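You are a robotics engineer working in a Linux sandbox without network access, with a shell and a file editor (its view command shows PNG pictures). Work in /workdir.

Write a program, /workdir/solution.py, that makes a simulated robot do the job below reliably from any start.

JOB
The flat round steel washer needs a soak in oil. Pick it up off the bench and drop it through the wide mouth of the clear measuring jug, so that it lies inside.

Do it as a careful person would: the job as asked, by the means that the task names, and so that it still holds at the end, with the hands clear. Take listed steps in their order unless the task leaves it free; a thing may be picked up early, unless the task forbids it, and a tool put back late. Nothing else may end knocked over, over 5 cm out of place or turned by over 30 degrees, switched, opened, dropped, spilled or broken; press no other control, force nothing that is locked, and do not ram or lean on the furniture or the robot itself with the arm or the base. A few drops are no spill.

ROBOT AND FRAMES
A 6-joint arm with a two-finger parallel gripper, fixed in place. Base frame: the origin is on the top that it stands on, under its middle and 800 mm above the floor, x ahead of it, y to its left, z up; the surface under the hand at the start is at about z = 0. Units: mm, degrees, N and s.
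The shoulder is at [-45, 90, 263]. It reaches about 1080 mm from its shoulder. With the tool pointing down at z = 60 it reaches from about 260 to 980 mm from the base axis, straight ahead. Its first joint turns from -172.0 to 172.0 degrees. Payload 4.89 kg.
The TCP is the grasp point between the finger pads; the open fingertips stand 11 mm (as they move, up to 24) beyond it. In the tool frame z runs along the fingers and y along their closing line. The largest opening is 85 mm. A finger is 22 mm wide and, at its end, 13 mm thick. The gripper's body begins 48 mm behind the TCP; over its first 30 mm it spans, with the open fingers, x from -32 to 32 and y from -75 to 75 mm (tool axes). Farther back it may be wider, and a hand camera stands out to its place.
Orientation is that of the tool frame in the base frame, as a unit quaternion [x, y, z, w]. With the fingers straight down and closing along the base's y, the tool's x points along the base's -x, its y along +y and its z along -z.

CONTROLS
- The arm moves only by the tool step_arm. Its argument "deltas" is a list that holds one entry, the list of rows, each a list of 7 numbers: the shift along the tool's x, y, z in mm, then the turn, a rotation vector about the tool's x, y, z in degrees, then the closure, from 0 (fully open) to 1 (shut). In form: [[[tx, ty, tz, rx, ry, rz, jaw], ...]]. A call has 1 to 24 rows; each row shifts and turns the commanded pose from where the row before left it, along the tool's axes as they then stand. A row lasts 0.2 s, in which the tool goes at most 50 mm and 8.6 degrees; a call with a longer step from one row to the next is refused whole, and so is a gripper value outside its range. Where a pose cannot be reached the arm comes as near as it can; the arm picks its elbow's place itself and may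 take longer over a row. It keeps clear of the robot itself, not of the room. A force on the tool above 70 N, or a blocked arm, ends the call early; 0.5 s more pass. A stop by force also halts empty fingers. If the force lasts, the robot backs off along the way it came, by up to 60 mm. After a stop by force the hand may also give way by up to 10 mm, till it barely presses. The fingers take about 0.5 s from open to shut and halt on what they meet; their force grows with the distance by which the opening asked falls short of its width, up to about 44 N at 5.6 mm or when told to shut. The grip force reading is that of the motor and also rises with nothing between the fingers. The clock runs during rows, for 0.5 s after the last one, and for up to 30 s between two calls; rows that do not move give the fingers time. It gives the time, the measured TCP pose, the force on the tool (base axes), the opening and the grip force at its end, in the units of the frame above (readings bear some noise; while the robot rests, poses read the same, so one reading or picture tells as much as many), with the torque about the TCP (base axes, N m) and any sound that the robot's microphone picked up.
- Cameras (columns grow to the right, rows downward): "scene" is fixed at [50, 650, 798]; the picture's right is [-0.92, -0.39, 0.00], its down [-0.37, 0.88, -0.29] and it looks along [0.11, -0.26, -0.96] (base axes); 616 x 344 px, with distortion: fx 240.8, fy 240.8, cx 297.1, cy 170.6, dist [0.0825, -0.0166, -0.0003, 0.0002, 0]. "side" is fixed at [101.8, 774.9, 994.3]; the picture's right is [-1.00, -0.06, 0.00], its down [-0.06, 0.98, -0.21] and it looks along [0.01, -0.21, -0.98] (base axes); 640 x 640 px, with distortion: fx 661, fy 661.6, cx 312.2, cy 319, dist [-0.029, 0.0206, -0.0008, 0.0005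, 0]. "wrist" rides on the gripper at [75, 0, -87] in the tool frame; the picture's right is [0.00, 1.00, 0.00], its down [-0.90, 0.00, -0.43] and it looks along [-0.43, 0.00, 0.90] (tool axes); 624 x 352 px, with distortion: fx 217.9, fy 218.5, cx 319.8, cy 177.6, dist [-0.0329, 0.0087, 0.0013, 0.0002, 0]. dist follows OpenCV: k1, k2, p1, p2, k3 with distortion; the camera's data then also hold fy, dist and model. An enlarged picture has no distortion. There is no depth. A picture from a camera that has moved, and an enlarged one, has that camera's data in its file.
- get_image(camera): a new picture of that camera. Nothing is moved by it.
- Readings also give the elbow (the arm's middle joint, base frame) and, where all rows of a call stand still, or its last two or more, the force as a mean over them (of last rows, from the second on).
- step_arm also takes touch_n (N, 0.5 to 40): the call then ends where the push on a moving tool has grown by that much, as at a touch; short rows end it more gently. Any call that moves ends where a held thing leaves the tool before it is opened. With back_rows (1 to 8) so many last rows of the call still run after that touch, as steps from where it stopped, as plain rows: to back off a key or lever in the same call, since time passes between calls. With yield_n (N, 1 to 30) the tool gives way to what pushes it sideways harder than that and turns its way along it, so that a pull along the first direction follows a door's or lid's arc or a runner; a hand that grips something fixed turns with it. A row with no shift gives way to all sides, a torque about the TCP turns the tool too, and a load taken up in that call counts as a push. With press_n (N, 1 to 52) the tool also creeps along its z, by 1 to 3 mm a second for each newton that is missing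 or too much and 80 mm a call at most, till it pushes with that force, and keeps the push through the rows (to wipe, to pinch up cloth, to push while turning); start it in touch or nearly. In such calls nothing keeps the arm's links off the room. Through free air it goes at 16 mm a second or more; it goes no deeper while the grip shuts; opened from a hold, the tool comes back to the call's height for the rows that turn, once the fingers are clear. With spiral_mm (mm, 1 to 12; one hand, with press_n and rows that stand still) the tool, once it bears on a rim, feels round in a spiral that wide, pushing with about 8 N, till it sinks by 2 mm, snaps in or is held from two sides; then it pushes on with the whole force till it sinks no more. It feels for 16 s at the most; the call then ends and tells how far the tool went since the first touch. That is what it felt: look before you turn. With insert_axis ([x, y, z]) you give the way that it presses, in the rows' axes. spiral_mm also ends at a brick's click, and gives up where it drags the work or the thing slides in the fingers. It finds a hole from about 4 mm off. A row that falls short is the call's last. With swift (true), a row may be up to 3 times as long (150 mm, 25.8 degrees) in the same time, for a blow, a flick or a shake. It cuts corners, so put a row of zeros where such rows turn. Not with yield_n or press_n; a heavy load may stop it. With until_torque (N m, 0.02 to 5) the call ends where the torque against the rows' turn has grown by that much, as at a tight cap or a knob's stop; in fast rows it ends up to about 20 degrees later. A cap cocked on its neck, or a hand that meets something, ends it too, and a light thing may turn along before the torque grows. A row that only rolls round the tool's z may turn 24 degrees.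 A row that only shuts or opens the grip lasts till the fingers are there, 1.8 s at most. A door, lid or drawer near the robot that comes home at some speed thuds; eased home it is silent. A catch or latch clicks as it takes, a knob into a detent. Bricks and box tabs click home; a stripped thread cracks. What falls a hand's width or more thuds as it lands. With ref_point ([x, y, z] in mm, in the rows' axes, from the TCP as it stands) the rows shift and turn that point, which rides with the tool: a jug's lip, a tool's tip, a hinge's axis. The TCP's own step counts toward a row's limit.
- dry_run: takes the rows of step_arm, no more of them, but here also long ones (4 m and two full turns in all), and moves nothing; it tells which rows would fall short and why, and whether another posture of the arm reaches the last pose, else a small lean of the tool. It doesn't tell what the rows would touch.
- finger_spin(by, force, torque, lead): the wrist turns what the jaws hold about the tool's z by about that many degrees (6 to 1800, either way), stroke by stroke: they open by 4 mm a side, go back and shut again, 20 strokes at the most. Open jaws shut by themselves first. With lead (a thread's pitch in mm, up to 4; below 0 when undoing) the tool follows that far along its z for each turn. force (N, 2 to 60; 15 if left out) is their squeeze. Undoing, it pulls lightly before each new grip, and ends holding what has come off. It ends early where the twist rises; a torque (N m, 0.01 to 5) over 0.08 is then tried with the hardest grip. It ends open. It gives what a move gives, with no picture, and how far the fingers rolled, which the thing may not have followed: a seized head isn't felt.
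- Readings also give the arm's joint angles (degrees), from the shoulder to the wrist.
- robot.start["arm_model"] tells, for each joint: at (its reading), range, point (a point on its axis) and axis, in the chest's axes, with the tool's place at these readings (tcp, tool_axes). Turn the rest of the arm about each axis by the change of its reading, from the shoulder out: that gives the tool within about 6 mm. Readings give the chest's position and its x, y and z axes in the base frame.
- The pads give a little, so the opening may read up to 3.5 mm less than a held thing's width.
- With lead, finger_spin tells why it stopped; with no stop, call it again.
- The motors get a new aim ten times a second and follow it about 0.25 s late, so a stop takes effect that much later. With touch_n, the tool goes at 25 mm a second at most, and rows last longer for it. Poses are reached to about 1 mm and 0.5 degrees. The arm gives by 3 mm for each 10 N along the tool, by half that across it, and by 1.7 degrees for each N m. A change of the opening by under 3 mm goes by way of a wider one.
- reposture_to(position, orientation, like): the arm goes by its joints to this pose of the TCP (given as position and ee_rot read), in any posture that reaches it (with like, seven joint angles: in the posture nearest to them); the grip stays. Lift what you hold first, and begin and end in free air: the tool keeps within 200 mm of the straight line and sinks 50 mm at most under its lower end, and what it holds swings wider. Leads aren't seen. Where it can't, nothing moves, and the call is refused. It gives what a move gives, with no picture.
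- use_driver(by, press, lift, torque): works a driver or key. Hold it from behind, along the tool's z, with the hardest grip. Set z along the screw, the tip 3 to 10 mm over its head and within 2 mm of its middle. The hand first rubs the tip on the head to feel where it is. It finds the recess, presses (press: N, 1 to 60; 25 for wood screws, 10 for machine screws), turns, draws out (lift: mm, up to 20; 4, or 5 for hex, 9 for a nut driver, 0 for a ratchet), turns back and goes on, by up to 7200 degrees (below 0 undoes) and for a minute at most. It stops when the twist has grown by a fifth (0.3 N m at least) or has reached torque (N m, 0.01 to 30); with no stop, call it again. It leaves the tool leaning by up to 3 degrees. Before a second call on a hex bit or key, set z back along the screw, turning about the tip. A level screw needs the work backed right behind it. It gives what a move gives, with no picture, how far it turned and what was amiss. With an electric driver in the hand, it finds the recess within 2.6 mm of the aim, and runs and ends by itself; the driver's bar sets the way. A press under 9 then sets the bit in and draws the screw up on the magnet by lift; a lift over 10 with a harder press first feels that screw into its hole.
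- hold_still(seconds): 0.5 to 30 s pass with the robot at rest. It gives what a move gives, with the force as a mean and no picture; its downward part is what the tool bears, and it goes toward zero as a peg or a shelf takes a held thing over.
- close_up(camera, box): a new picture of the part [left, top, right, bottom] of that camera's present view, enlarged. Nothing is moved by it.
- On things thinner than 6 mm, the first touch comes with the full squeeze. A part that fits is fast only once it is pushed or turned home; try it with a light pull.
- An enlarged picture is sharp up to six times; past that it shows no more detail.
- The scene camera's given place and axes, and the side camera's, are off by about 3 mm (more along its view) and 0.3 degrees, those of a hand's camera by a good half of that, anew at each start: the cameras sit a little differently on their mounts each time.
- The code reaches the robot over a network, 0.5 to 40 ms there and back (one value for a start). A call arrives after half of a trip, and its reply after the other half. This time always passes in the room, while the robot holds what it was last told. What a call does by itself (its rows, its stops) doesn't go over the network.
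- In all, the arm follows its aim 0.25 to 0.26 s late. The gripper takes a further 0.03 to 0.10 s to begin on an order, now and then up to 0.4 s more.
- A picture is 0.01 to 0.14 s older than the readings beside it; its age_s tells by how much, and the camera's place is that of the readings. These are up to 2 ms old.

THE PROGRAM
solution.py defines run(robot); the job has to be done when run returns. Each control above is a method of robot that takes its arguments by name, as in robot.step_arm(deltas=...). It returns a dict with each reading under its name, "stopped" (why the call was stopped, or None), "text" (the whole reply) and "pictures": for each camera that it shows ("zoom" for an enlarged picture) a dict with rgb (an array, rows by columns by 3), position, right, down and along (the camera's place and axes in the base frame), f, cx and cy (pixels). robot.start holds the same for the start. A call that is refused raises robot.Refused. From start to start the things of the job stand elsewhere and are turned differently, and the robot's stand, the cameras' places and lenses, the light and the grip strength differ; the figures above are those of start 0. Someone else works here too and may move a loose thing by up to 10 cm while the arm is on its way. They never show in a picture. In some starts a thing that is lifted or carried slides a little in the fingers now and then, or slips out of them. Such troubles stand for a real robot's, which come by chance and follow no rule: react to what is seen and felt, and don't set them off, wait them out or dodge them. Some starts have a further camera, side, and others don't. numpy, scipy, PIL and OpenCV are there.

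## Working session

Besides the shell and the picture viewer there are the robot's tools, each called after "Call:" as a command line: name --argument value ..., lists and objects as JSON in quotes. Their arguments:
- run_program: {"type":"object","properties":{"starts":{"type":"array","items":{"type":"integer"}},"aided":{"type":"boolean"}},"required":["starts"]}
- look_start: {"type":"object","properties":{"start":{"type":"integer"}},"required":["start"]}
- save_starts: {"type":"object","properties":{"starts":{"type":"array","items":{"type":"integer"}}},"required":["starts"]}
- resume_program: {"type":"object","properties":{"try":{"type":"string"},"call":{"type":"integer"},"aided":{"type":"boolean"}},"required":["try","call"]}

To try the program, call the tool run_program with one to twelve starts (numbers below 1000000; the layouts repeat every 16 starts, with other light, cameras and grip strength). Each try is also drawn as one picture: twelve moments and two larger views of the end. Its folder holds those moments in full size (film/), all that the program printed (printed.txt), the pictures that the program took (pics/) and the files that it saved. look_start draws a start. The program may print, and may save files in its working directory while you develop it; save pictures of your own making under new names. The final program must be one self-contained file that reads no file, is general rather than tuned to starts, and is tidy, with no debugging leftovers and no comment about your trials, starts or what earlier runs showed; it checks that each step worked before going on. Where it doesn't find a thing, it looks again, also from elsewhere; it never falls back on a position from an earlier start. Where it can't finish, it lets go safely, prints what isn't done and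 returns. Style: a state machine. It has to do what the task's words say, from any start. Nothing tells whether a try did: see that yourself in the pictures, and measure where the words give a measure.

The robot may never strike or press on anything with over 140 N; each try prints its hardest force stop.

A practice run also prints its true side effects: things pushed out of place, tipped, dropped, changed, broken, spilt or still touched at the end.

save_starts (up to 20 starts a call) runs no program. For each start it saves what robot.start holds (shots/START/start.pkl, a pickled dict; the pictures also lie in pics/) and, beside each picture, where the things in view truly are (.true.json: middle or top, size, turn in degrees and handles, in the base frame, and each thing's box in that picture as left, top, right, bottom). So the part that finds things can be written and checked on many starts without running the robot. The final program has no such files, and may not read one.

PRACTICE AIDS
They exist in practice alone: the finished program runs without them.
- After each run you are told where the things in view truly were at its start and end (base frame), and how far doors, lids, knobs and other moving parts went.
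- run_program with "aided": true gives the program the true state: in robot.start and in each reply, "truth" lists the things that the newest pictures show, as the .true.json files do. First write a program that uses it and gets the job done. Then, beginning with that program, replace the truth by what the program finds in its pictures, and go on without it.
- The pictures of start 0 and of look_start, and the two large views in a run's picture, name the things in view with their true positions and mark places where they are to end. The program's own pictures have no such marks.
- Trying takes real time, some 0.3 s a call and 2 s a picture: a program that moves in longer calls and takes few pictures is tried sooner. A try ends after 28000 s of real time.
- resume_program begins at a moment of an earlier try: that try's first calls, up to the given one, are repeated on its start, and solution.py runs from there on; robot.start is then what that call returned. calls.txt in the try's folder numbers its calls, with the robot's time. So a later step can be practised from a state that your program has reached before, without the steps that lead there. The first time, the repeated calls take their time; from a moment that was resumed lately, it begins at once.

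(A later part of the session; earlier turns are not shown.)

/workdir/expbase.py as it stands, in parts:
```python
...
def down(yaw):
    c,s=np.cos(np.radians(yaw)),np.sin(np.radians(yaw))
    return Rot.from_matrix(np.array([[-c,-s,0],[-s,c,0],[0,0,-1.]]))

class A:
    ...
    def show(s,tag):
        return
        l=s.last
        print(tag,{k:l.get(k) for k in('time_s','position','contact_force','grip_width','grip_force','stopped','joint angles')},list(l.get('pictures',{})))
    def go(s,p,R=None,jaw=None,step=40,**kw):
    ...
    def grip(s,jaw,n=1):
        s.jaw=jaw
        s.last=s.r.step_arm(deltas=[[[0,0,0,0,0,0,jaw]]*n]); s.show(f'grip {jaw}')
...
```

Call:
run_program --starts '[7,8]' --aided true

```text
start 7: the program ran to its end; ended at 163 s after 119 calls; force stops 0; side effects: none; picture: runs/012_start7/film.png
truly, at the start (base frame, mm): washer middle [-15.0, 719.0, 1.0], turned 38.0 degrees; measuring jug middle [167.0, 782.0, 73.0], turned -66.0 degrees; lid thumb screw middle [203.0, 443.0, 69.0], turned -94.0 degrees; module lid middle [265.0, 520.0, 70.0], turned -94.0 degrees; lid thumb screw middle [215.0, 605.0, 69.0], turned -94.0 degrees; lid thumb screw middle [315.0, 435.0, 69.0], turned -94.0 degrees; electronic module middle [253.0, 521.0, 30.0], turned -94.0 degrees; lid thumb screw middle [327.0, 597.0, 69.0], turned -94.0 degrees; bolt middle [-90.0, 500.0, 9.0], turned -90.0 degrees; red nest clamp middle [310.0, 71.0, 222.0], turned to 95.0 degrees (shut -2.0, open 95.0)
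truly, at the end (base frame, mm): washer middle [-10.0, 676.0, 1.0], turned 48.0 degrees; measuring jug middle [167.0, 782.0, 73.0], turned -66.0 degrees; bolt middle [-90.0, 500.0, 9.0], turned -90.0 degrees; lid thumb screw middle [215.0, 605.0, 69.0], turned -94.0 degrees; left bench drawer middle [70.0, 500.0, -125.0], slid to 0.0 (shut 0.0, open 360.0); electronic module middle [253.0, 521.0, 30.0], turned -94.0 degrees; lid thumb screw middle [203.0, 443.0, 69.0], turned -94.0 degrees; module lid middle [265.0, 520.0, 70.0], turned -94.0 degrees; lid thumb screw middle [327.0, 597.0, 69.0], turned -94.0 degrees; lid thumb screw middle [315.0, 435.0, 69.0], turned -94.0 degrees
truly, parts that move: red nest clamp turns from -2 (shut) to 95 (open) degrees: 95 at the start, 95 to 95 on the way, 95 at the end; left bench drawer slides from 0 (shut) to 360 (open) mm: 0 at the start, 0 to 0 on the way, 0 at the end

start 8: the program ran to its end; ended at 159 s after 119 calls; force stops 0; side effects: jug was pushed out of place; picture: runs/012_start8/film.png
truly, at the start (base frame, mm): washer middle [149.0, 861.0, 1.0], turned 104.0 degrees; measuring jug middle [230.0, 707.0, 73.0], turned 9.0 degrees; lid thumb screw middle [215.0, 605.0, 69.0], turned -94.0 degrees; lid thumb screw middle [203.0, 443.0, 69.0], turned -94.0 degrees; module lid middle [265.0, 520.0, 70.0], turned -94.0 degrees; lid thumb screw middle [327.0, 597.0, 69.0], turned -94.0 degrees
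truly, at the end (base frame, mm): washer middle [107.0, 832.0, 1.0], turned 97.0 degrees; measuring jug middle [240.0, 776.0, 73.0], turned 17.0 degrees; bolt middle [40.0, 600.0, 9.0], turned -90.0 degrees; lid thumb screw middle [215.0, 605.0, 69.0], turned -94.0 degrees; lid thumb screw middle [327.0, 597.0, 69.0], turned -94.0 degrees; electronic module middle [253.0, 521.0, 30.0], turned -94.0 degrees; module lid middle [265.0, 520.0, 70.0], turned -94.0 degrees; lid thumb screw middle [203.0, 443.0, 69.0], turned -94.0 degrees; electronic module middle [539.0, 790.0, 30.0], turned -66.0 degrees; module lid middle [550.0, 795.0, 70.0], turned -66.0 degrees; lid thumb screw middle [315.0, 435.0, 69.0], turned -94.0 degrees
truly, parts that move: left bench drawer slides from 0 (shut) to 360 (open) mm: 0 at the start, 0 to 0 on the way, 0 at the end
```

```bash
cd /workdir && cp solution.py exp10.py; cat runs/012_*/log.txt
```

```text
pinch 25 -4 dz-0.8 (22.2, 6.3) (22.2, 6.4) [0.0, 0.3, 2.5] [-0.2, -0.6, 0.5] moved 41.0 1.0 1.0 0
pinch 25 -2 dz-0.7 (22.8, 8.5) (22.8, 8.3) [-0.8, -0.5, 2.6] [0.2, 0.0, 0.0] moved 39.0 0.0 1.0 0
pinch 25 0 dz-0.8 (24.0, 12.3) (24.0, 11.7) [0.3, 0.4, 2.7] [-0.9, 0.5, 0.6] moved 40.0 -1.0 1.0 0
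pinch 25 2 dz-0.9 (23.0, 12.4) (23.0, 12.8) [0.1, 0.1, 2.5] [-0.2, 0.5, -1.2] moved 40.0 0.0 1.0 0
pinch 25 4 dz-0.6 (23.3, 11.7) (23.3, 11.9) [-0.9, 0.4, 2.9] [0.4, -0.1, -0.5] moved 41.0 -0.0 1.0 0
pinch 25 6 dz-0.7 (22.2, 5.3) (22.2, 4.9) [-0.2, -0.3, 2.6] [-0.5, -0.1, -0.5] moved 40.0 -1.0 1.0 0
pinch 12 -2 dz-0.7 (23.2, 11.9) (23.2, 12.2) [0.5, -0.8, 2.3] [0.3, 0.3, 0.2] moved 40.0 1.0 1.0 0
pinch 12 2 dz-0.9 (23.3, 8.7) (23.3, 8.4) [0.1, 0.2, 3.2] [-0.1, 0.6, 0.1] moved 40.0 -1.0 1.0 0
pinch 12 6 dz-0.7 (22.8, 11.2) (22.8, 11.2) [-0.4, -0.6, 3.0] [0.1, -0.2, 0.8] moved 40.0 -0.0 1.0 0
press 25 9 dz2.5 (0.0, 33.1) (0.0, 33.3) [-0.5, 0.1, 0.7] [-0.8, -1.0, 4.8] moved 30.0 -3.0 1.0 0
press 25 0 dz2.5 (0.0, 32.8) (0.0, 33.4) [0.4, -0.4, 1.2] [-0.8, 1.3, 4.6] moved 28.0 1.0 1.0 0
press 25 -9 dz2.3 (0.0, 32.9) (0.0, 31.8) [-0.7, -0.4, 1.3] [-0.6, 0.1, 0.0] moved 6.0 -0.0 1.0 0
press 12 9 dz2.6 (0.0, 32.5) (0.0, 33.1) [-0.3, 0.1, 0.9] [0.5, -1.5, 3.6] moved 22.0 -0.0 1.0 0
press 12 0 dz2.4 (0.0, 33.2) (0.0, 33.0) [-0.5, -0.6, 1.1] [-1.1, 0.7, 6.0] moved 30.0 -0.0 1.0 0
pinch 25 -4 dz4.9 (20.6, 0.0) (20.6, 0.2) [-0.1, -1.2, 0.0] [0.1, 2.0, 3.4] moved -81.0 34.0 1.0 0
pinch 25 -2 dz3.2 (20.4, 0.1) (20.4, 0.2) [0.0, -0.1, 0.2] [1.2, 2.1, 9.3] moved 35.0 4.0 1.0 0
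pinch 25 0 dz-0.6 (22.9, 8.2) (22.9, 8.1) [-0.6, 0.2, 1.8] [0.1, 0.3, 0.1] moved 41.0 0.0 1.0 0
pinch 25 2 dz2.0 (23.4, 7.9) (23.4, 8.2) [1.0, -0.1, -1.0] [-0.1, 4.7, 6.4] moved 39.0 -1.0 1.0 0
pinch 25 4 dz2.9 (20.9, 0.0) (20.9, 0.0) [0.0, 0.0, -0.6] [-0.3, 0.2, -0.5] moved 0.0 0.0 1.0 0
pinch 25 6 dz-0.9 (23.0, 6.0) (23.0, 6.3) [-0.3, 0.2, 3.4] [0.9, 0.9, 0.0] moved 39.0 2.0 1.0 0
pinch 12 -2 dz-0.8 (23.4, 8.6) (23.4, 8.9) [-0.1, 0.3, 2.2] [-0.3, -0.1, -0.3] moved 40.0 -1.0 1.0 0
pinch 12 2 dz-0.7 (23.2, 8.2) (23.2, 8.5) [0.9, 0.4, 3.8] [-0.4, -0.3, 0.0] moved 40.0 -0.0 1.0 0
pinch 12 6 dz-0.9 (23.3, 6.4) (23.3, 6.4) [1.1, 0.5, 2.3] [-0.2, -0.3, -0.4] moved 39.0 -2.0 1.0 0
press 25 9 dz2.3 (0.0, 12.9) (0.0, 12.9) [0.0, 0.8, 0.8] [-0.5, -1.3, 7.0] moved 20.0 0.0 1.0 0
press 25 0 dz2.4 (0.0, 13.0) (0.0, 18.6) [-0.4, -0.2, 1.5] [-0.1, 0.6, 0.3] moved 2.0 -0.0 1.0 0
press 25 -9 dz2.6 (0.0, 13.0) (0.0, 18.9) [-0.2, 0.0, 1.0] [0.3, -0.1, -0.1] moved 13.0 -1.0 1.0 0
press 12 9 dz2.6 (0.0, 13.8) (0.0, 18.2) [-0.3, -0.2, 0.3] [-0.1, -0.2, 0.1] moved 0.0 0.0 1.0 0
press 12 0 dz2.1 (0.0, 19.0) (0.0, 13.4) [-0.5, -0.8, 0.1] [-0.8, 0.2, 3.7] moved 33.0 0.0 1.0 0
```

```bash
cd /workdir && ls runs/012_start8/film; python3 - <<'E'
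import cv2,glob,numpy as np
fs=sorted(glob.glob('/workdir/runs/012_start8/film/*'))
im=cv2.imread('/workdir/runs/012_start8/film.png'); print(im.shape,cv2.imread(fs[0]).shape)
E
```

```text
00_0s.png
01_14s.png
02_28s.png
03_46s.png
04_58s.png
05_71s.png
06_84s.png
07_97s.png
08_109s.png
09_130s.png
10_145s.png
11_159s.png
(1000, 1280, 3) (400, 640, 3)
```

View /workdir/runs/012_start8/film.png

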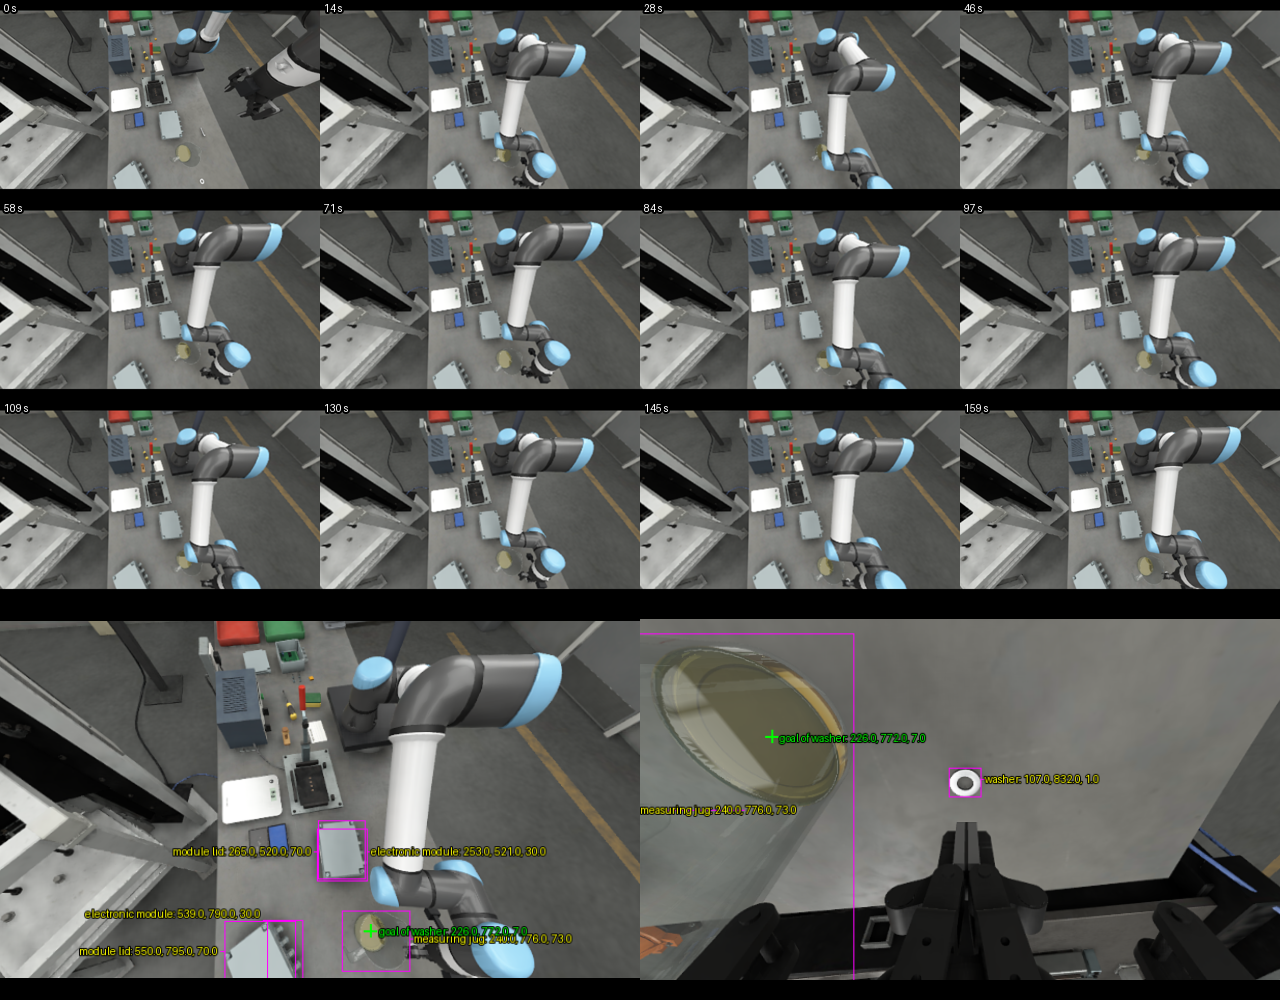

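```bash
cd /workdir
cat > main.py <<'E'
"""Pick the steel washer off the bench and drop it into the jug of oil.

Lengths are in mm and angles in degrees, in the robot's base frame. A pose is
[x, y, z, yaw, lean x, lean y]: the TCP, the hand's turn about its own axis,
and the way and the angle by which the hand leans from upright.
"""
from collections import namedtuple

import cv2
import numpy as np
from scipy import ndimage, sparse, spatial
from scipy.spatial.transform import Rotation

# A thing is known by a round mark: the washer by its bright face, the clear
# jug by the yellow disc of its oil.
Mark = namedtuple("Mark", "radius hole margin z shade grain sure")
WASHER = Mark(12.0, 6.3, 5.0, 2.5, "bright", 1.5, 0.72)
OIL = Mark(47.0, 0.0, 16.0, 9.0, "yellow", 4.0, 0.70)
FOOT_R, RIM_R, RIM_Z = 48.0, 60.0, 145.0

# The hand: its openings, and its sizes from the TCP.
WIDE, READY, NEAR, SQUEEZE = 85.0, 36.0, 32.0, 20.5
TIP, FINGER_HALF, WRIST = 24.0, 11.0, 250.0
# Balls that cover it: x, y, z in the tool frame, and radius.
HAND = np.array(
    [[x, side * y, z, r] for side in (-1, 1) for x, y, z, r in (
        (0, 22, 13, 11), (0, 28, -8, 14), (-8, 36, -32, 13), (8, 36, -32, 13),
        (-19, 0, -60, 14), (19, 0, -60, 14), (-16, 40, -60, 16),
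        (16, 40, -60, 16), (0, 10, -100, 38), (-20, 0, -140, 38),
        (55, 15, -95, 22), (88, 15, -90, 24))], float)

# Heights of the TCP.
SWEEP_Z, LOOK_Z, OVER_RIM_Z, RELEASE_Z = 420.0, 260.0, 186.0, 140.0
HIGH_CARRY_Z, LOW_CARRY_Z = 125.0, 59.0

LIFT_DISTANCE = 145.0  # from the jug's axis, where the washer is raised
PULL_LENGTH = 80.0     # how far a hemmed-in washer is slid into the open
LEANS = (0.0, 14.0, 27.0)
GUARD_N = 4.0
MAX_TRIES = 14


# ---------------------------------------------------------------- geometry

def length(vectors):
    return np.linalg.norm(vectors, axis=-1)


def bearing(point):
    return np.degrees(np.arctan2(point[1], point[0]))


def heading(angle):
    return np.array([np.cos(np.radians(angle)), np.sin(np.radians(angle))])


def at_height(points, z):
    points = np.asarray(points, float)[..., :2]
    return np.concatenate([points, np.full(points.shape[:-1] + (1,), z)], -1)


def shortfall(value, wanted):
    """By which fraction a value stays under what is wanted."""
    return np.maximum(0.0, 1.0 - value / wanted)


def tilt(lean):
    return Rotation.from_rotvec([-lean[1], lean[0], 0.0], degrees=True)


def turn_of(pose):
    upright = Rotation.from_euler("yz", [180.0, pose[3]], degrees=True)
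    return tilt(pose[4:]) * upright


def shifted(pose, shift):
    return np.concatenate([pose[:3] + shift, pose[3:]])


def drawn_back(pose, z):
    """The pose drawn back along the fingers, up to a height."""
    up = turn_of(pose).apply([0, 0, -1])
    return shifted(pose, up * (z - pose[2]) / up[2])


def overreach(pose):
    """How much too far out the wrist is for the arm; below 0 if in reach."""
    wrist = pose[:3] + turn_of(pose).apply([0, 0, -WRIST])
    reach = np.interp(pose[2], [60, 185, 260, 420], [912, 898, 875, 808])
    return length(wrist[:2]) - reach


def above(point, z, yaw=None):
    """A pose over a point, upright unless the arm needs a lean to get there."""
    out = bearing(point)
    pose = np.array([*point[:2], z, out if yaw is None else yaw, 0.0, 0.0])
    lean = np.clip(np.degrees(overreach(pose) / WRIST), 0.0, LEANS[1])
    pose[4:] = -lean * heading(out)
    pose[:2] -= max(overreach(pose), 0.0) * heading(out)
    return pose


def grip_pose(washer, yaw, lean):
    """Fingertips on the bench beside the washer. The hand leans towards its
    camera, and then pinches with the lower corners of its fingers."""
    pose = np.array([0.0, 0.0, 0.0, yaw, *(-lean * heading(yaw))])
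    corner = [FINGER_HALF if lean else 0.0, 0.0, TIP]
    spot = washer - (2.0 if lean else 0.0) * heading(yaw)
    return shifted(pose, at_height(spot, 0.0) - turn_of(pose).apply(corner))


def hand_balls(pose):
    return pose[:3] + turn_of(pose).apply(HAND[:, :3])


def jug_gap(pose, jug):
    """The least distance between the hand and the jug's body."""
    balls = hand_balls(pose)
    wall = np.interp(balls[:, 2], [0.0, RIM_Z], [FOOT_R, RIM_R])
    beside = length(balls[:, :2] - jug) - wall
    over = balls[:, 2] - RIM_Z
    gaps = np.where(over > 0, np.hypot(np.maximum(beside, 0), over), beside)
    return np.min(gaps - HAND[:, 3])


# ------------------------------------------------------------------ vision

def project(picture, points):
    """Columns, rows and depths of points; unseen ones land far outside."""
    rays = points - np.asarray(picture["position"])
    depth = np.maximum(rays @ picture["along"], 1.0)
    x, y = rays @ picture["right"] / depth, rays @ picture["down"] / depth
    r2 = x * x + y * y
    dist = picture.get("dist")
    k1, k2, p1, p2, k3 = np.zeros(5) if dist is None else dist
    radial = 1 + r2 * (k1 + r2 * (k2 + r2 * k3))
    u = x * radial + 2 * p1 * x * y + p2 * (r2 + 2 * x * x)
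    v = y * radial + 2 * p2 * x * y + p1 * (r2 + 2 * y * y)
    u = picture["cx"] + picture["f"] * u
    v = picture["cy"] + picture.get("fy", picture["f"]) * v
    return np.where(r2 < 3.6, u, -1e4), np.where(r2 < 3.6, v, -1e4), depth


def top_view(picture, points):
    """The picture's colours at a grid of points, and which points it shows."""
    u, v, depth = project(picture, points)
    rgb = picture["rgb"].astype(np.float32)
    seen = (u >= 0) & (u < rgb.shape[1]) & (v >= 0) & (v < rgb.shape[0])
    pixel = np.median(depth[seen] if seen.any() else depth) / picture["f"]
    cell = length(points[0, 1] - points[0, 0])
    if cell > 1.5 * pixel:
        rgb = cv2.GaussianBlur(rgb, (0, 0), 0.4 * cell / pixel)
    view = cv2.remap(rgb, u.astype(np.float32), v.astype(np.float32),
                     cv2.INTER_LINEAR, borderMode=cv2.BORDER_REPLICATE)
    return view.astype(float), seen


def find_marks(picture, mark, centre, span, cell):
    """Places within a span of the centre that look like the mark, as
    (likeness, place), best first."""
    extent = mark.radius + mark.margin
    steps = np.arange(-span - extent, span + extent + cell / 2, cell)
    places = np.dstack(np.meshgrid(centre[0] + steps, centre[1] + steps))
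    view, seen = top_view(picture, at_height(places, mark.z))
    if not seen.any():
        return []
    if mark.shade == "bright":
        shade = np.log(view.mean(axis=2) + 10)
    else:
        shade = np.log((view[..., :2].mean(axis=2) + 10) / (view[..., 2] + 10))
        shade = np.maximum(shade, np.median(shade[seen]) - 0.05)

    n = int(extent / cell)
    r = cell * np.hypot(*np.mgrid[-n:n + 1, -n:n + 1])
    window = (r <= extent) / np.sum(r <= extent)
    shape = 1 + np.tanh((mark.radius - r) / cell)
    if mark.hole:
        shape *= 1 + np.tanh((r - mark.hole) / cell)
    shape -= np.sum(shape * window)
    shape /= np.sqrt(np.sum(shape * shape * window))

    def mean(values, weights=window):
        return cv2.filter2D(values.astype(float), -1, weights)

    spread = np.maximum(mean(shade * shade) - mean(shade) ** 2, 0)
    likeness = mean(shade, shape * window) / np.sqrt(spread + 0.02 ** 2)
    likeness[(mean(seen) < 0.9) | (length(places - centre) > span)] = 0
    peaks = (likeness == ndimage.maximum_filter(likeness, n)) & (likeness > 0.45)
    found = zip(likeness[peaks], places[peaks])
    return sorted(found, key=lambda hit: -hit[0])


class Bench:
    """What is known to be free: all that lies between a camera and a patch
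    of bare bench that it saw."""

    def __init__(self):
        self.views = []

    def add(self, picture, things):
        """Takes in a picture. The bench is the smooth patch that surrounds
        the things, which are given as (mark, place)."""
        blurred = cv2.GaussianBlur(picture["rgb"].astype(np.float32), (0, 0), 1)
        shade = np.log(blurred + 25)
        slope = np.hypot(cv2.Sobel(shade, -1, 1, 0), cv2.Sobel(shade, -1, 0, 1))
        edges = (slope.max(axis=2) > 0.14).astype(np.uint8)
        _, blots, boxes, _ = cv2.connectedComponentsWithStats(edges)
        speck = 8 + 3 * WASHER.radius * picture["f"] / picture["position"][2]
        smooth = (edges == 0) | (boxes[:, 2:4].max(axis=1) < speck)[blots]
        patches, _ = ndimage.label(ndimage.binary_opening(smooth, iterations=3))

        around = [place + size * mark.radius * heading(angle)
                  for mark, place in things for size in (1.6, 2.0, 2.5)
                  for angle in range(0, 360, 10)]
        u, v, _ = project(picture, at_height(around, 0.0))
        votes = ndimage.map_coordinates(patches, [v, u], order=0)
        if votes.any():
            bench = patches == np.bincount(votes[votes > 0]).argmax()
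            inside = ndimage.distance_transform_edt(np.pad(bench, 1))[1:-1, 1:-1]
            outside = ndimage.distance_transform_edt(~bench)
            self.views.append((picture, inside - outside))

    def room(self, points):
        """The free distance round each point; below 0 if it may be taken."""
        best = np.full(len(points), -20.0)
        for picture, pixels in self.views:
            u, v, depth = project(picture, points)
            free = ndimage.map_coordinates(pixels, [v, u], order=1, cval=-1e3)
            best = np.maximum(best, free * depth / picture["f"])
        return best

    def route(self, washer, jug, cell=10.0):
        """A way to a spot beside the jug, over bench where a washer that
        slips can be picked up again."""
        low, high = np.minimum(washer, jug) - 220, np.maximum(washer, jug) + 220
        axes = np.meshgrid(*(np.arange(a, b, cell) for a, b in zip(low, high)))
        spots = np.vstack([washer, np.dstack(axes).reshape(-1, 2)])
        distance = length(spots - jug)
        risk = (1 + 12 * shortfall(self.room(at_height(spots, 0.0)), 80) ** 2
                + 60 * shortfall(distance, LIFT_DISTANCE - cell)
                + 0.2 * np.maximum(length(spots) - 860, 0))
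        a, b = spatial.cKDTree(spots).query_pairs(2.3 * cell, output_type="ndarray").T
        effort = (length(spots[a] - spots[b]) + 0.1) * (risk[a] + risk[b]) / 2
        graph = sparse.csr_matrix((effort, (a, b)), shape=(len(spots),) * 2)
        cost, previous = sparse.csgraph.dijkstra(
            graph, directed=False, indices=0, return_predecessors=True)

        ends = np.flatnonzero(np.abs(distance - LIFT_DISTANCE) < cell / 2)
        cost = cost[ends] + 300 * risk[ends]
        crossing = jug + 0.65 * (spots[ends] - jug)
        for z in (0.0, 0.85 * RIM_Z):
            cost += 400 * shortfall(self.room(at_height(crossing, z)), 25) ** 2
        way = [ends[np.argmin(cost)]]
        while way[-1] != 0:
            way.append(previous[way[-1]])
        return spots[way[::-1]]


def first_part(route, distance):
    covered = np.cumsum(length(np.diff(route, axis=0, prepend=route[:1])))
    return route[covered <= distance]


# --------------------------------------------------------------------- arm

class Arm:
    def __init__(self, robot):
        self.robot = robot
        self.reading = robot.start
        self.opening = WIDE

    @property
    def pose(self):
        position = self.reading["position"]
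        turn = Rotation.from_quat(self.reading["ee_rot"])
        up = turn.apply([0, 0, -1])
        lean = np.degrees(np.arccos(min(up[2], 1.0))) * heading(bearing(up))
        yaw = bearing((tilt(lean).inv() * turn).apply([-1, 0, 0]))
        out = bearing(position)
        return np.array([*position, out + (yaw - out + 180) % 360 - 180, *lean])

    @property
    def holding(self):
        width = self.reading["grip_width"]
        return self.opening == SQUEEZE and SQUEEZE + 0.8 < width < NEAR - 4

    def send(self, rows, **guard):
        """Runs rows that end in an opening; False if they were cut short."""
        rows = [[*map(float, row[:6]), 1 - float(row[6]) / WIDE] for row in rows]
        for first in range(0, len(rows), 24):
            self.reading = self.robot.step_arm(deltas=[rows[first:first + 24]], **guard)
            if self.reading["stopped"]:
                return False
        return True

    def move(self, *poses, step=35.0, **guard):
        """Goes through the poses; True if it got to the last."""
        poses = np.vstack([self.pose, *poses])
        legs = np.diff(poses, axis=0)
        turning = np.abs(legs[:, 3]) + length(legs[:, 4:])
        times = np.cumsum([0, *np.maximum(length(legs[:, :3]) / step, turning / 8)])
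        ticks = np.linspace(0, times[-1], int(times[-1]) + 2)
        way = np.column_stack([np.interp(ticks, times, part) for part in poses.T])
        rows = []
        for here, there in zip(way, way[1:]):
            back = turn_of(here).inv()
            turn = (back * turn_of(there)).as_rotvec(degrees=True)
            rows.append([*back.apply(there[:3] - here[:3]), *turn, self.opening])
        return self.send(rows, **guard) and length(self.pose[:3] - way[-1, :3]) < 10

    def feel(self, *poses, step=5.0):
        """Moves slowly, and halts at a light touch."""
        return self.move(*poses, step=step, touch_n=GUARD_N)

    def set_opening(self, opening):
        self.opening = opening
        self.send([[0, 0, 0, 0, 0, 0, opening]])

    def pinch(self):
        """Shuts slowly, or the fingers would ride up over a thin thing. The
        tips swing down as they shut, so the hand first gives way a little."""
        rows = [[0, 0, -0.15, 0, 0, 0, gap] for gap in np.linspace(READY - 3, 30, 3)]
        rows += [[0, 0, 0.05, 0, 0, 0, gap] for gap in np.linspace(28, SQUEEZE, 12)]
        self.opening = SQUEEZE
        self.send(rows)

    def rise(self):
        """Draws the hand back until it is clear of all that stands nearby."""
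        if self.pose[2] < OVER_RIM_Z - 5:
            self.move(drawn_back(self.pose, OVER_RIM_Z), step=20.0)

    def travel(self, pose, opening=WIDE):
        """Takes the empty hand to a pose: up, across and down."""
        self.rise()
        self.opening = opening
        here = self.pose
        if abs(pose[2] - here[2]) > 10:
            lower = pose if pose[2] < here[2] else here
            self.move(above(lower, max(pose[2], here[2]), lower[3]))
        return self.move(pose)


# --------------------------------------------------------------------- job

class Job:
    """The state machine: each state is a method that returns the next."""

    def __init__(self, robot):
        self.robot = robot
        self.arm = Arm(robot)
        self.bench = Bench()
        self.home = bearing(robot.start["position"])
        self.jug = self.washer = self.route = self.grip = None
        self.blocked = []  # grips that met something at the washer's place
        self.tries = 0
        self.problem = None

    def run(self):
        state = self.search
        while state:
            try:
                state = state()
            except self.robot.Refused as refusal:
                state = None if self.problem else self.fail(f"refused: {refusal}")
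        if self.problem:
            print(f"Not done: the washer is not known to be in the jug ({self.problem}).")
        else:
            print("Done: the washer lies in the jug.")

    def fail(self, problem):
        self.problem = problem
        return self.finish

    def picture(self, camera="wrist"):
        return self.robot.get_image(camera=camera)["pictures"][camera]

    def spot(self, mark, picture, centre, span, camera="wrist"):
        """The place of a mark in a fresh picture, borne out by a close-up."""
        rows, columns = picture["rgb"].shape[:2]
        for _, place in find_marks(picture, mark, centre, span, mark.grain)[:3]:
            u, v, depth = project(picture, at_height(place, mark.z))
            size = (mark.radius + 3 * mark.margin) * picture["f"] / depth
            half = min(max(size / rows, 1 / 10), 1 / 2) * np.array([columns, rows])
            middle = np.clip([u, v], half, [columns, rows] - half)
            box = [int(edge) for edge in (*(middle - half), *(middle + half))]
            zoom = self.robot.close_up(camera=camera, box=box)["pictures"]["zoom"]
            hits = find_marks(zoom, mark, place, mark.radius, mark.grain / 3)
            if hits and hits[0][0] > mark.sure:
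                return hits[0][1]
        return None

    def map_bench(self, picture):
        self.bench.add(picture, [(OIL, self.jug), (WASHER, self.washer)])

    def search(self):
        """Looks with every camera, from one outlook after another, for
        whichever of the two things is missing."""
        outlooks = [None]
        for angle in (0, 30, 60, -30, -60):
            upright = above(600 * heading(self.home + angle), SWEEP_Z)
            leaning = np.array([*upright[:4], *(-20 * heading(upright[3]))])
            outlooks += [upright, leaning]
        for outlook in outlooks:
            if outlook is not None:
                self.arm.travel(outlook)
            for camera in sorted(self.robot.start["pictures"], reverse=True):
                picture = self.picture(camera)
                centre = 300 * heading(self.home)
                if self.jug is None:
                    self.jug = self.spot(OIL, picture, centre, 850, camera)
                if self.washer is None:
                    self.washer = self.spot(WASHER, picture, centre, 850, camera)
                if self.jug is not None and self.washer is not None:
                    return self.view_jug
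        return self.fail("jug not found" if self.jug is None else "washer not found")

    def view_jug(self):
        """Measures the jug from above, and sees the bench on the way to it."""
        self.tries += 1
        if self.tries > MAX_TRIES:
            return self.fail("too many tries")
        self.arm.travel(above(self.jug, LOOK_Z))
        picture = self.picture()
        self.jug = self.spot(OIL, picture, self.jug, 150)
        if self.jug is None:
            return self.search
        self.map_bench(picture)
        if length(self.washer - self.jug) > 220:
            self.arm.travel(above((self.washer + self.jug) / 2, LOOK_Z))
            self.map_bench(self.picture())
        return self.view_washer

    def view_washer(self):
        """Looks down where the washer should be; from other sides too, as
        something may hide it. The job is done if it lies in the jug."""
        for twist in (0, 120, -120):
            yaw = bearing(self.washer) + twist
            self.arm.travel(above(self.washer, LOOK_Z, yaw))
            picture = self.picture()
            washer = self.spot(WASHER, picture, self.washer, 250)
            if washer is not None:
                break
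        else:
            self.washer = None
            return self.search
        jug = self.spot(OIL, picture, self.jug, 130)
        if jug is not None:
            self.jug = jug
        if length(washer - self.jug) < FOOT_R - WASHER.hole:
            return self.view_jug if jug is None else self.finish
        moved = length(washer - self.washer)
        self.washer = washer
        self.map_bench(picture)
        if moved > 15:
            self.blocked = []
        if moved > 50:
            self.arm.travel(above(washer, LOOK_Z))
            self.map_bench(self.picture())
        return self.plan

    def plan(self):
        """Chooses the route, and the most upright grip that has room."""
        self.tries += 1
        if self.tries > MAX_TRIES:
            return self.fail("too many tries")
        self.route = self.bench.route(self.washer, self.jug)
        for lean in LEANS[min(len(self.blocked), len(LEANS) - 1):]:
            yaws = bearing(self.washer) + np.arange(-150, 151, 10)
            grips = [grip_pose(self.washer, yaw, lean) for yaw in yaws]
            costs = [self.grip_cost(grip, lean) for grip in grips]
            if min(costs) < np.inf:
                self.grip = grips[np.argmin(costs)]
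                return self.reach
        return self.fail("no room for the hand at the washer")

    def grip_cost(self, grip, lean):
        route = first_part(self.route, PULL_LENGTH) if lean else self.route
        way = [drawn_back(grip, z) for z in (60, 120)]
        way += [shifted(grip, at_height(spot - self.washer, 0.0)) for spot in route]
        gap = min(jug_gap(pose, self.jug) for pose in way)
        steepest = lean == LEANS[-1]
        if (gap < (-6 if steepest else 6)
                or max(overreach(pose) for pose in way) > 0
                or abs(grip[3] - bearing(self.jug)) > 150
                or steepest and grip[4:] @ (self.washer - self.jug) < 0
                or any(length(grip[3:] - other[3:]) < 12 for other in self.blocked)):
            return np.inf
        balls = hand_balls(grip)
        room = self.bench.room(balls) - HAND[:, 3]
        weight = np.interp(balls[:, 2], [60, 110, RIM_Z + 20], [1.0, 0.15, 0.0])
        twist = abs(grip[3] - bearing(self.washer)) / 180
        return weight @ shortfall(room, 20) ** 2 + 6 * shortfall(gap, 45) ** 2 + twist

    def reach(self):
        """Lowers the open fingers round the washer until they feel the bench."""
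        arm = self.arm
        arm.travel(drawn_back(self.grip, OVER_RIM_Z), READY)
        if arm.feel(drawn_back(self.grip, 60)):
            hits = find_marks(self.picture(), WASHER, self.washer, 120, 0.5)
            if hits and hits[0][0] > 0.65:
                shift = hits[0][1] - self.washer
                self.washer = hits[0][1]
                if length(shift) > 10:
                    self.blocked = []
                    return self.view_washer
                self.grip = shifted(self.grip, at_height(shift, 0.0))
            if arm.feel(shifted(self.grip, [0, 0, 8])):
                arm.move(shifted(self.grip, [0, 0, -10]), step=1.5, touch_n=3.0)
        if arm.pose[2] > self.grip[2] + 5:
            self.blocked.append(self.grip)
            return self.view_washer
        return self.grasp

    def grasp(self):
        self.arm.pinch()
        if not self.arm.holding:
            return self.recover
        self.blocked = []
        return self.pull if self.grip[4:].any() else self.carry

    def pull(self):
        """Slides a hemmed-in washer to where an upright hand can take it."""
        start = self.arm.pose
        route = first_part(self.route, PULL_LENGTH)
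        self.arm.move(shifted(start, [0, 0, 2.5]))
        self.arm.feel(*(shifted(start, at_height(spot - route[0], 2.5)) for spot in route))
        self.washer = self.washer + self.arm.pose[:2] - start[:2]
        self.arm.set_opening(READY)
        return self.view_washer

    def carry(self):
        """Takes the washer to the jug's side, low if the way is free, so that
        it stays near if it slips, and raises it there."""
        arm, yaw = self.arm, self.grip[3]
        room = self.bench.room(at_height(self.route, LOW_CARRY_Z - TIP))
        free = room.min() > min(room[0], 40) - 8
        route = self.route
        for z in (LOW_CARRY_Z, HIGH_CARRY_Z) if free else (HIGH_CARRY_Z,):
            arm.move(above(arm.pose, z, yaw), step=8.0)
            if not arm.holding:
                return self.recover
            route = route[np.argmin(length(route - arm.pose[:2])):]
            if arm.feel(*(above(spot, z, yaw) for spot in route)):
                break
            if not arm.holding:
                return self.recover
        arm.move(above(arm.pose, OVER_RIM_Z, yaw), step=10.0)
        return self.drop if arm.holding else self.recover

    def drop(self):
        """Crosses to the jug's mouth, checks that it is there, and lets the
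        washer go just inside."""
        arm, yaw = self.arm, self.grip[3]
        beside = arm.pose
        for _ in range(3):
            arm.feel(above(self.jug, OVER_RIM_Z, yaw))
            if not arm.holding:
                return self.recover
            jug = self.spot(OIL, self.picture(), self.jug, 130)
            if jug is None:
                break
            self.jug = jug
            if length(arm.pose[:2] - jug) < 15:
                arm.feel(above(jug, RELEASE_Z, yaw))
                arm.set_opening(NEAR)
                self.washer = jug
                return self.view_washer
        arm.feel(beside)
        self.put_down()
        self.washer, self.jug = arm.pose[:2], None
        return self.search

    def recover(self):
        """The fingers are empty: the washer should be about under them."""
        self.arm.set_opening(READY)
        if self.arm.pose[2] > self.grip[2] + 5:
            self.washer = self.arm.pose[:2]
        return self.view_washer

    def put_down(self):
        if self.arm.holding:
            pose = self.arm.pose
            self.arm.feel(shifted(pose, [0, 0, TIP + 2 - pose[2]]))
        self.arm.set_opening(READY)
        self.arm.rise()

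    def finish(self):
        """Leaves the hand empty and clear of everything."""
        if self.arm.opening == SQUEEZE:
            self.put_down()
        pose = self.arm.pose
        self.arm.travel(above(pose, max(pose[2], LOOK_Z + 40), pose[3]))


def run(robot):
    Job(robot).run()
E
cat > devlog.py <<'E'


# ---- development log (not part of the final program)
def _instrument():
    import pickle, time
    log = open('log.txt', 'w')
    def say(*a): print(*a, file=log, flush=True)
    r = lambda v: None if v is None else np.round(np.asarray(v, float), 1).tolist()
    def wrap(name):
        f = getattr(Job, name)
        def g(self):
            nxt = f(self); a = self.arm.reading
            say(f"{name}->{getattr(nxt,'__name__',None)} t{a['time_s']:.0f} pose{r(self.arm.pose)} w{a['grip_width']} f{a['grip_force']} washer{r(self.washer)} jug{r(self.jug)}", a.get('heard') or '')
            if name == 'plan':
                say('   grip', r(self.grip), 'end', r(self.route[-1]), 'n', len(self.route))
                pickle.dump((self.bench.views, self.route, self.grip, self.washer, self.jug), open(f'plan{self.tries}.pkl', 'wb'))
            return nxt
        g.__name__ = name
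        setattr(Job, name, g)
    for n in [n for n in 'search view_jug view_washer plan reach grasp pull carry drop recover topple finish'.split() if hasattr(Job, n)]: wrap(n)
    send = Arm.send
    def s2(self, rows, **k):
        ok = send(self, rows, **k); a = self.reading
        if not ok or any('reach' in key for key in a): say('   stop', r(a['position']), r(a['contact_force']), str(a['stopped'])[:28], [key for key in a if 'reach' in key], a.get('heard') or '')
        return ok
    Arm.send = s2
    fm = find_marks
    def f2(picture, mark, centre, span, cell):
        h = fm(picture, mark, centre, span, cell)
        say('   ', mark.shade, span, [(round(float(s), 2), r(p)) for s, p in h[:3]])
        return h
    globals()['find_marks'] = f2
_instrument()
E
cat main.py devlog.py > solution.py
python3 - <<'E'
import main as m, numpy as np
from expbase import down
p=np.array([0,0,0,37.,0,0]); print((m.turn_of(p).inv()*down(37)).magnitude())
for d in [60,65,70,80,90,100,110,120]:
    print(d,[round(max(m.jug_gap(m.grip_pose(np.array([d,0.]),y,l),np.zeros(2)) for y in range(0,360,10)),1) for l in m.LEANS])
E
```

```text
1.2246467991473532e-16
60 [np.float64(-35.4), np.float64(-16.0), np.float64(1.1)]
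65 [np.float64(-30.5), np.float64(-11.0), np.float64(5.7)]
70 [np.float64(-25.6), np.float64(-7.4), np.float64(10.5)]
80 [np.float64(-19.0), np.float64(0.3), np.float64(20.0)]
90 [np.float64(-14.8), np.float64(8.9), np.float64(29.7)]
100 [np.float64(-6.1), np.float64(17.9), np.float64(39.4)]
110 [np.float64(2.3), np.float64(27.3), np.float64(49.2)]
120 [np.float64(11.3), np.float64(36.8), np.float64(59.0)]
```

Call:
run_program --starts '[0,1,2,3]'

```text
start 0: the program ran to its end; ended at 54 s after 43 calls; force stops 0; side effects: none; picture: runs/013_start0/film.png
truly, at the start (base frame, mm): washer middle [-4.0, 626.0, 1.0], turned 160.0 degrees; measuring jug middle [220.0, 818.0, 73.0], turned 12.0 degrees; lid thumb screw middle [315.0, 485.0, 69.0], turned -94.0 degrees; module lid middle [265.0, 570.0, 70.0], turned -94.0 degrees; lid thumb screw middle [327.0, 647.0, 69.0], turned -94.0 degrees; lid thumb screw middle [204.0, 493.0, 69.0], turned -94.0 degrees; lid thumb screw middle [215.0, 655.0, 69.0], turned -94.0 degrees; electronic module middle [253.0, 571.0, 30.0], turned -94.0 degrees; ink pad middle [510.0, 485.0, 8.0], turned -90.0 degrees; lid thumb screw middle [532.0, 748.0, 69.0], turned -66.0 degrees; red nest clamp middle [310.0, 121.0, 222.0], turned to 95.0 degrees (shut -2.0, open 95.0)
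truly, at the end (base frame, mm): washer middle [207.0, 817.0, 5.0], turned 169.0 degrees; measuring jug middle [220.0, 818.0, 73.0], turned 12.0 degrees; lid thumb screw middle [215.0, 655.0, 69.0], turned -94.0 degrees; lid thumb screw middle [327.0, 647.0, 69.0], turned -94.0 degrees; module lid middle [265.0, 570.0, 70.0], turned -94.0 degrees; lid thumb screw middle [466.0, 896.0, 69.0], turned -66.0 degrees; electronic module middle [253.0, 571.0, 30.0], turned -94.0 degrees; lid thumb screw middle [204.0, 493.0, 69.0], turned -94.0 degrees; lid thumb screw middle [532.0, 748.0, 69.0], turned -66.0 degrees; module lid middle [550.0, 845.0, 70.0], turned -66.0 degrees; bolt middle [75.0, 550.0, 9.0], turned -90.0 degrees; lid thumb screw middle [315.0, 485.0, 69.0], turned -94.0 degrees; electronic module middle [539.0, 840.0, 30.0], turned -66.0 degrees; lid thumb screw middle [568.0, 942.0, 69.0], turned -66.0 degrees
truly, parts that move: red nest clamp turns from -2 (shut) to 95 (open) degrees: 95 at the start, 95 to 95 on the way, 95 at the end; left bench drawer slides from 0 (shut) to 360 (open) mm: 0 at the start, 0 to 0 on the way, 0 at the end
Done: the washer lies in the jug.

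start 1: the program ran to its end; ended at 47 s after 41 calls; force stops 0; side effects: none; picture: runs/013_start1/film.png
truly, at the start (base frame, mm): washer middle [-20.0, 744.0, 1.0], turned 11.0 degrees; measuring jug middle [118.0, 785.0, 73.0], turned -114.0 degrees; lid thumb screw middle [277.0, 547.0, 69.0], turned -94.0 degrees; lid thumb screw middle [165.0, 555.0, 69.0], turned -94.0 degrees; module lid middle [215.0, 470.0, 70.0], turned -94.0 degrees; lid thumb screw middle [265.0, 385.0, 69.0], turned -94.0 degrees; lid thumb screw middle [482.0, 648.0, 69.0], turned -66.0 degrees; lid thumb screw middle [154.0, 393.0, 69.0], turned -94.0 degrees; electronic module middle [203.0, 471.0, 30.0], turned -94.0 degrees; lid thumb screw middle [416.0, 796.0, 69.0], turned -66.0 degrees; module lid middle [500.0, 745.0, 70.0], turned -66.0 degrees; ink pad middle [460.0, 385.0, 8.0], turned -90.0 degrees; electronic module middle [489.0, 740.0, 30.0], turned -66.0 degrees; lid thumb screw middle [584.0, 694.0, 69.0], turned -66.0 degrees
truly, at the end (base frame, mm): washer middle [121.0, 800.0, 5.0], turned 8.0 degrees; measuring jug middle [118.0, 785.0, 73.0], turned -114.0 degrees; lid thumb screw middle [165.0, 555.0, 69.0], turned -94.0 degrees; lid thumb screw middle [416.0, 796.0, 69.0], turned -66.0 degrees; lid thumb screw middle [277.0, 547.0, 69.0], turned -94.0 degrees; bolt middle [-10.0, 571.0, 9.0], turned -90.0 degrees; module lid middle [215.0, 470.0, 70.0], turned -94.0 degrees; electronic module middle [203.0, 471.0, 30.0], turned -94.0 degrees; module lid middle [500.0, 745.0, 70.0], turned -66.0 degrees; lid thumb screw middle [482.0, 648.0, 69.0], turned -66.0 degrees
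truly, parts that move: left bench drawer slides from 0 (shut) to 360 (open) mm: 0 at the start, 0 to 0 on the way, 0 at the end
Done: the washer lies in the jug.

start 2: the program ran to its end; ended at 60 s after 39 calls; force stops 0; side effects: none; picture: runs/013_start2/film.png
truly, at the start (base frame, mm): washer middle [345.0, 405.0, 1.0], turned 115.0 degrees; measuring jug middle [700.0, 312.0, 73.0], turned 80.0 degrees; lid thumb screw middle [544.0, 240.0, 69.0], turned -139.0 degrees; lid thumb screw middle [422.0, 134.0, 69.0], turned -139.0 degrees
truly, at the end (base frame, mm): washer middle [700.0, 299.0, 5.0], turned 116.0 degrees; measuring jug middle [700.0, 312.0, 73.0], turned 80.0 degrees; lid thumb screw middle [618.0, 156.0, 69.0], turned -139.0 degrees; lid thumb screw middle [544.0, 240.0, 69.0], turned -139.0 degrees; lid thumb screw middle [892.0, 234.0, 69.0], turned -111.0 degrees; module lid middle [520.0, 145.0, 70.0], turned -139.0 degrees; lid thumb screw middle [834.0, 82.0, 69.0], turned -111.0 degrees; module lid middle [916.0, 138.0, 70.0], turned -111.0 degrees; electronic module middle [512.0, 154.0, 30.0], turned -139.0 degrees; electronic module middle [904.0, 142.0, 30.0], turned -111.0 degrees; lid thumb screw middle [495.0, 50.0, 69.0], turned -139.0 degrees; lid thumb screw middle [422.0, 134.0, 69.0], turned -139.0 degrees; lid thumb screw middle [939.0, 42.0, 69.0], turned -111.0 degrees
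truly, parts that move: left bench drawer slides from 0 (shut) to 360 (open) mm: 0 at the start, 0 to 0 on the way, 0 at the end
Done: the washer lies in the jug.

start 3: the program ran to its end; ended at 87 s after 61 calls; force stops 0; side effects: none; picture: runs/013_start3/film.png
truly, at the start (base frame, mm): washer middle [56.0, 450.0, 1.0], turned 45.0 degrees; measuring jug middle [265.0, 754.0, 73.0], turned 171.0 degrees; red nest clamp middle [310.0, 71.0, 222.0], turned to 95.0 degrees (shut -2.0, open 95.0); bench scale tare button middle [472.0, 188.0, 19.0], slid to -0.0 (shut 0.0, open 2.0); lid thumb screw middle [315.0, 435.0, 69.0], turned -94.0 degrees; bench scale middle [560.0, 250.0, 9.0], turned -90.0 degrees
truly, at the end (base frame, mm): washer middle [280.0, 755.0, 5.0], turned 60.0 degrees; measuring jug middle [265.0, 754.0, 73.0], turned 171.0 degrees; lid thumb screw middle [215.0, 605.0, 69.0], turned -94.0 degrees; lid thumb screw middle [327.0, 597.0, 69.0], turned -94.0 degrees; lid thumb screw middle [466.0, 846.0, 69.0], turned -66.0 degrees; module lid middle [265.0, 520.0, 70.0], turned -94.0 degrees; lid thumb screw middle [532.0, 698.0, 69.0], turned -66.0 degrees; module lid middle [550.0, 795.0, 70.0], turned -66.0 degrees; electronic module middle [253.0, 521.0, 30.0], turned -94.0 degrees; electronic module middle [539.0, 790.0, 30.0], turned -66.0 degrees; lid thumb screw middle [568.0, 892.0, 69.0], turned -66.0 degrees; lid thumb screw middle [204.0, 443.0, 69.0], turned -94.0 degrees; lid thumb screw middle [315.0, 435.0, 69.0], turned -94.0 degrees; lid thumb screw middle [634.0, 744.0, 69.0], turned -66.0 degrees
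truly, parts that move: red nest clamp turns from -2 (shut) to 95 (open) degrees: 95 at the start, 95 to 95 on the way, 95 at the end; bench scale tare button slides from 0 (shut) to 2 (open) mm: -0 at the start, -0 to -0 on the way, -0 at the end; left bench drawer slides from 0 (shut) to 360 (open) mm: 0 at the start, 0 to 0 on the way, 0 at the end
Done: the washer lies in the jug.
```

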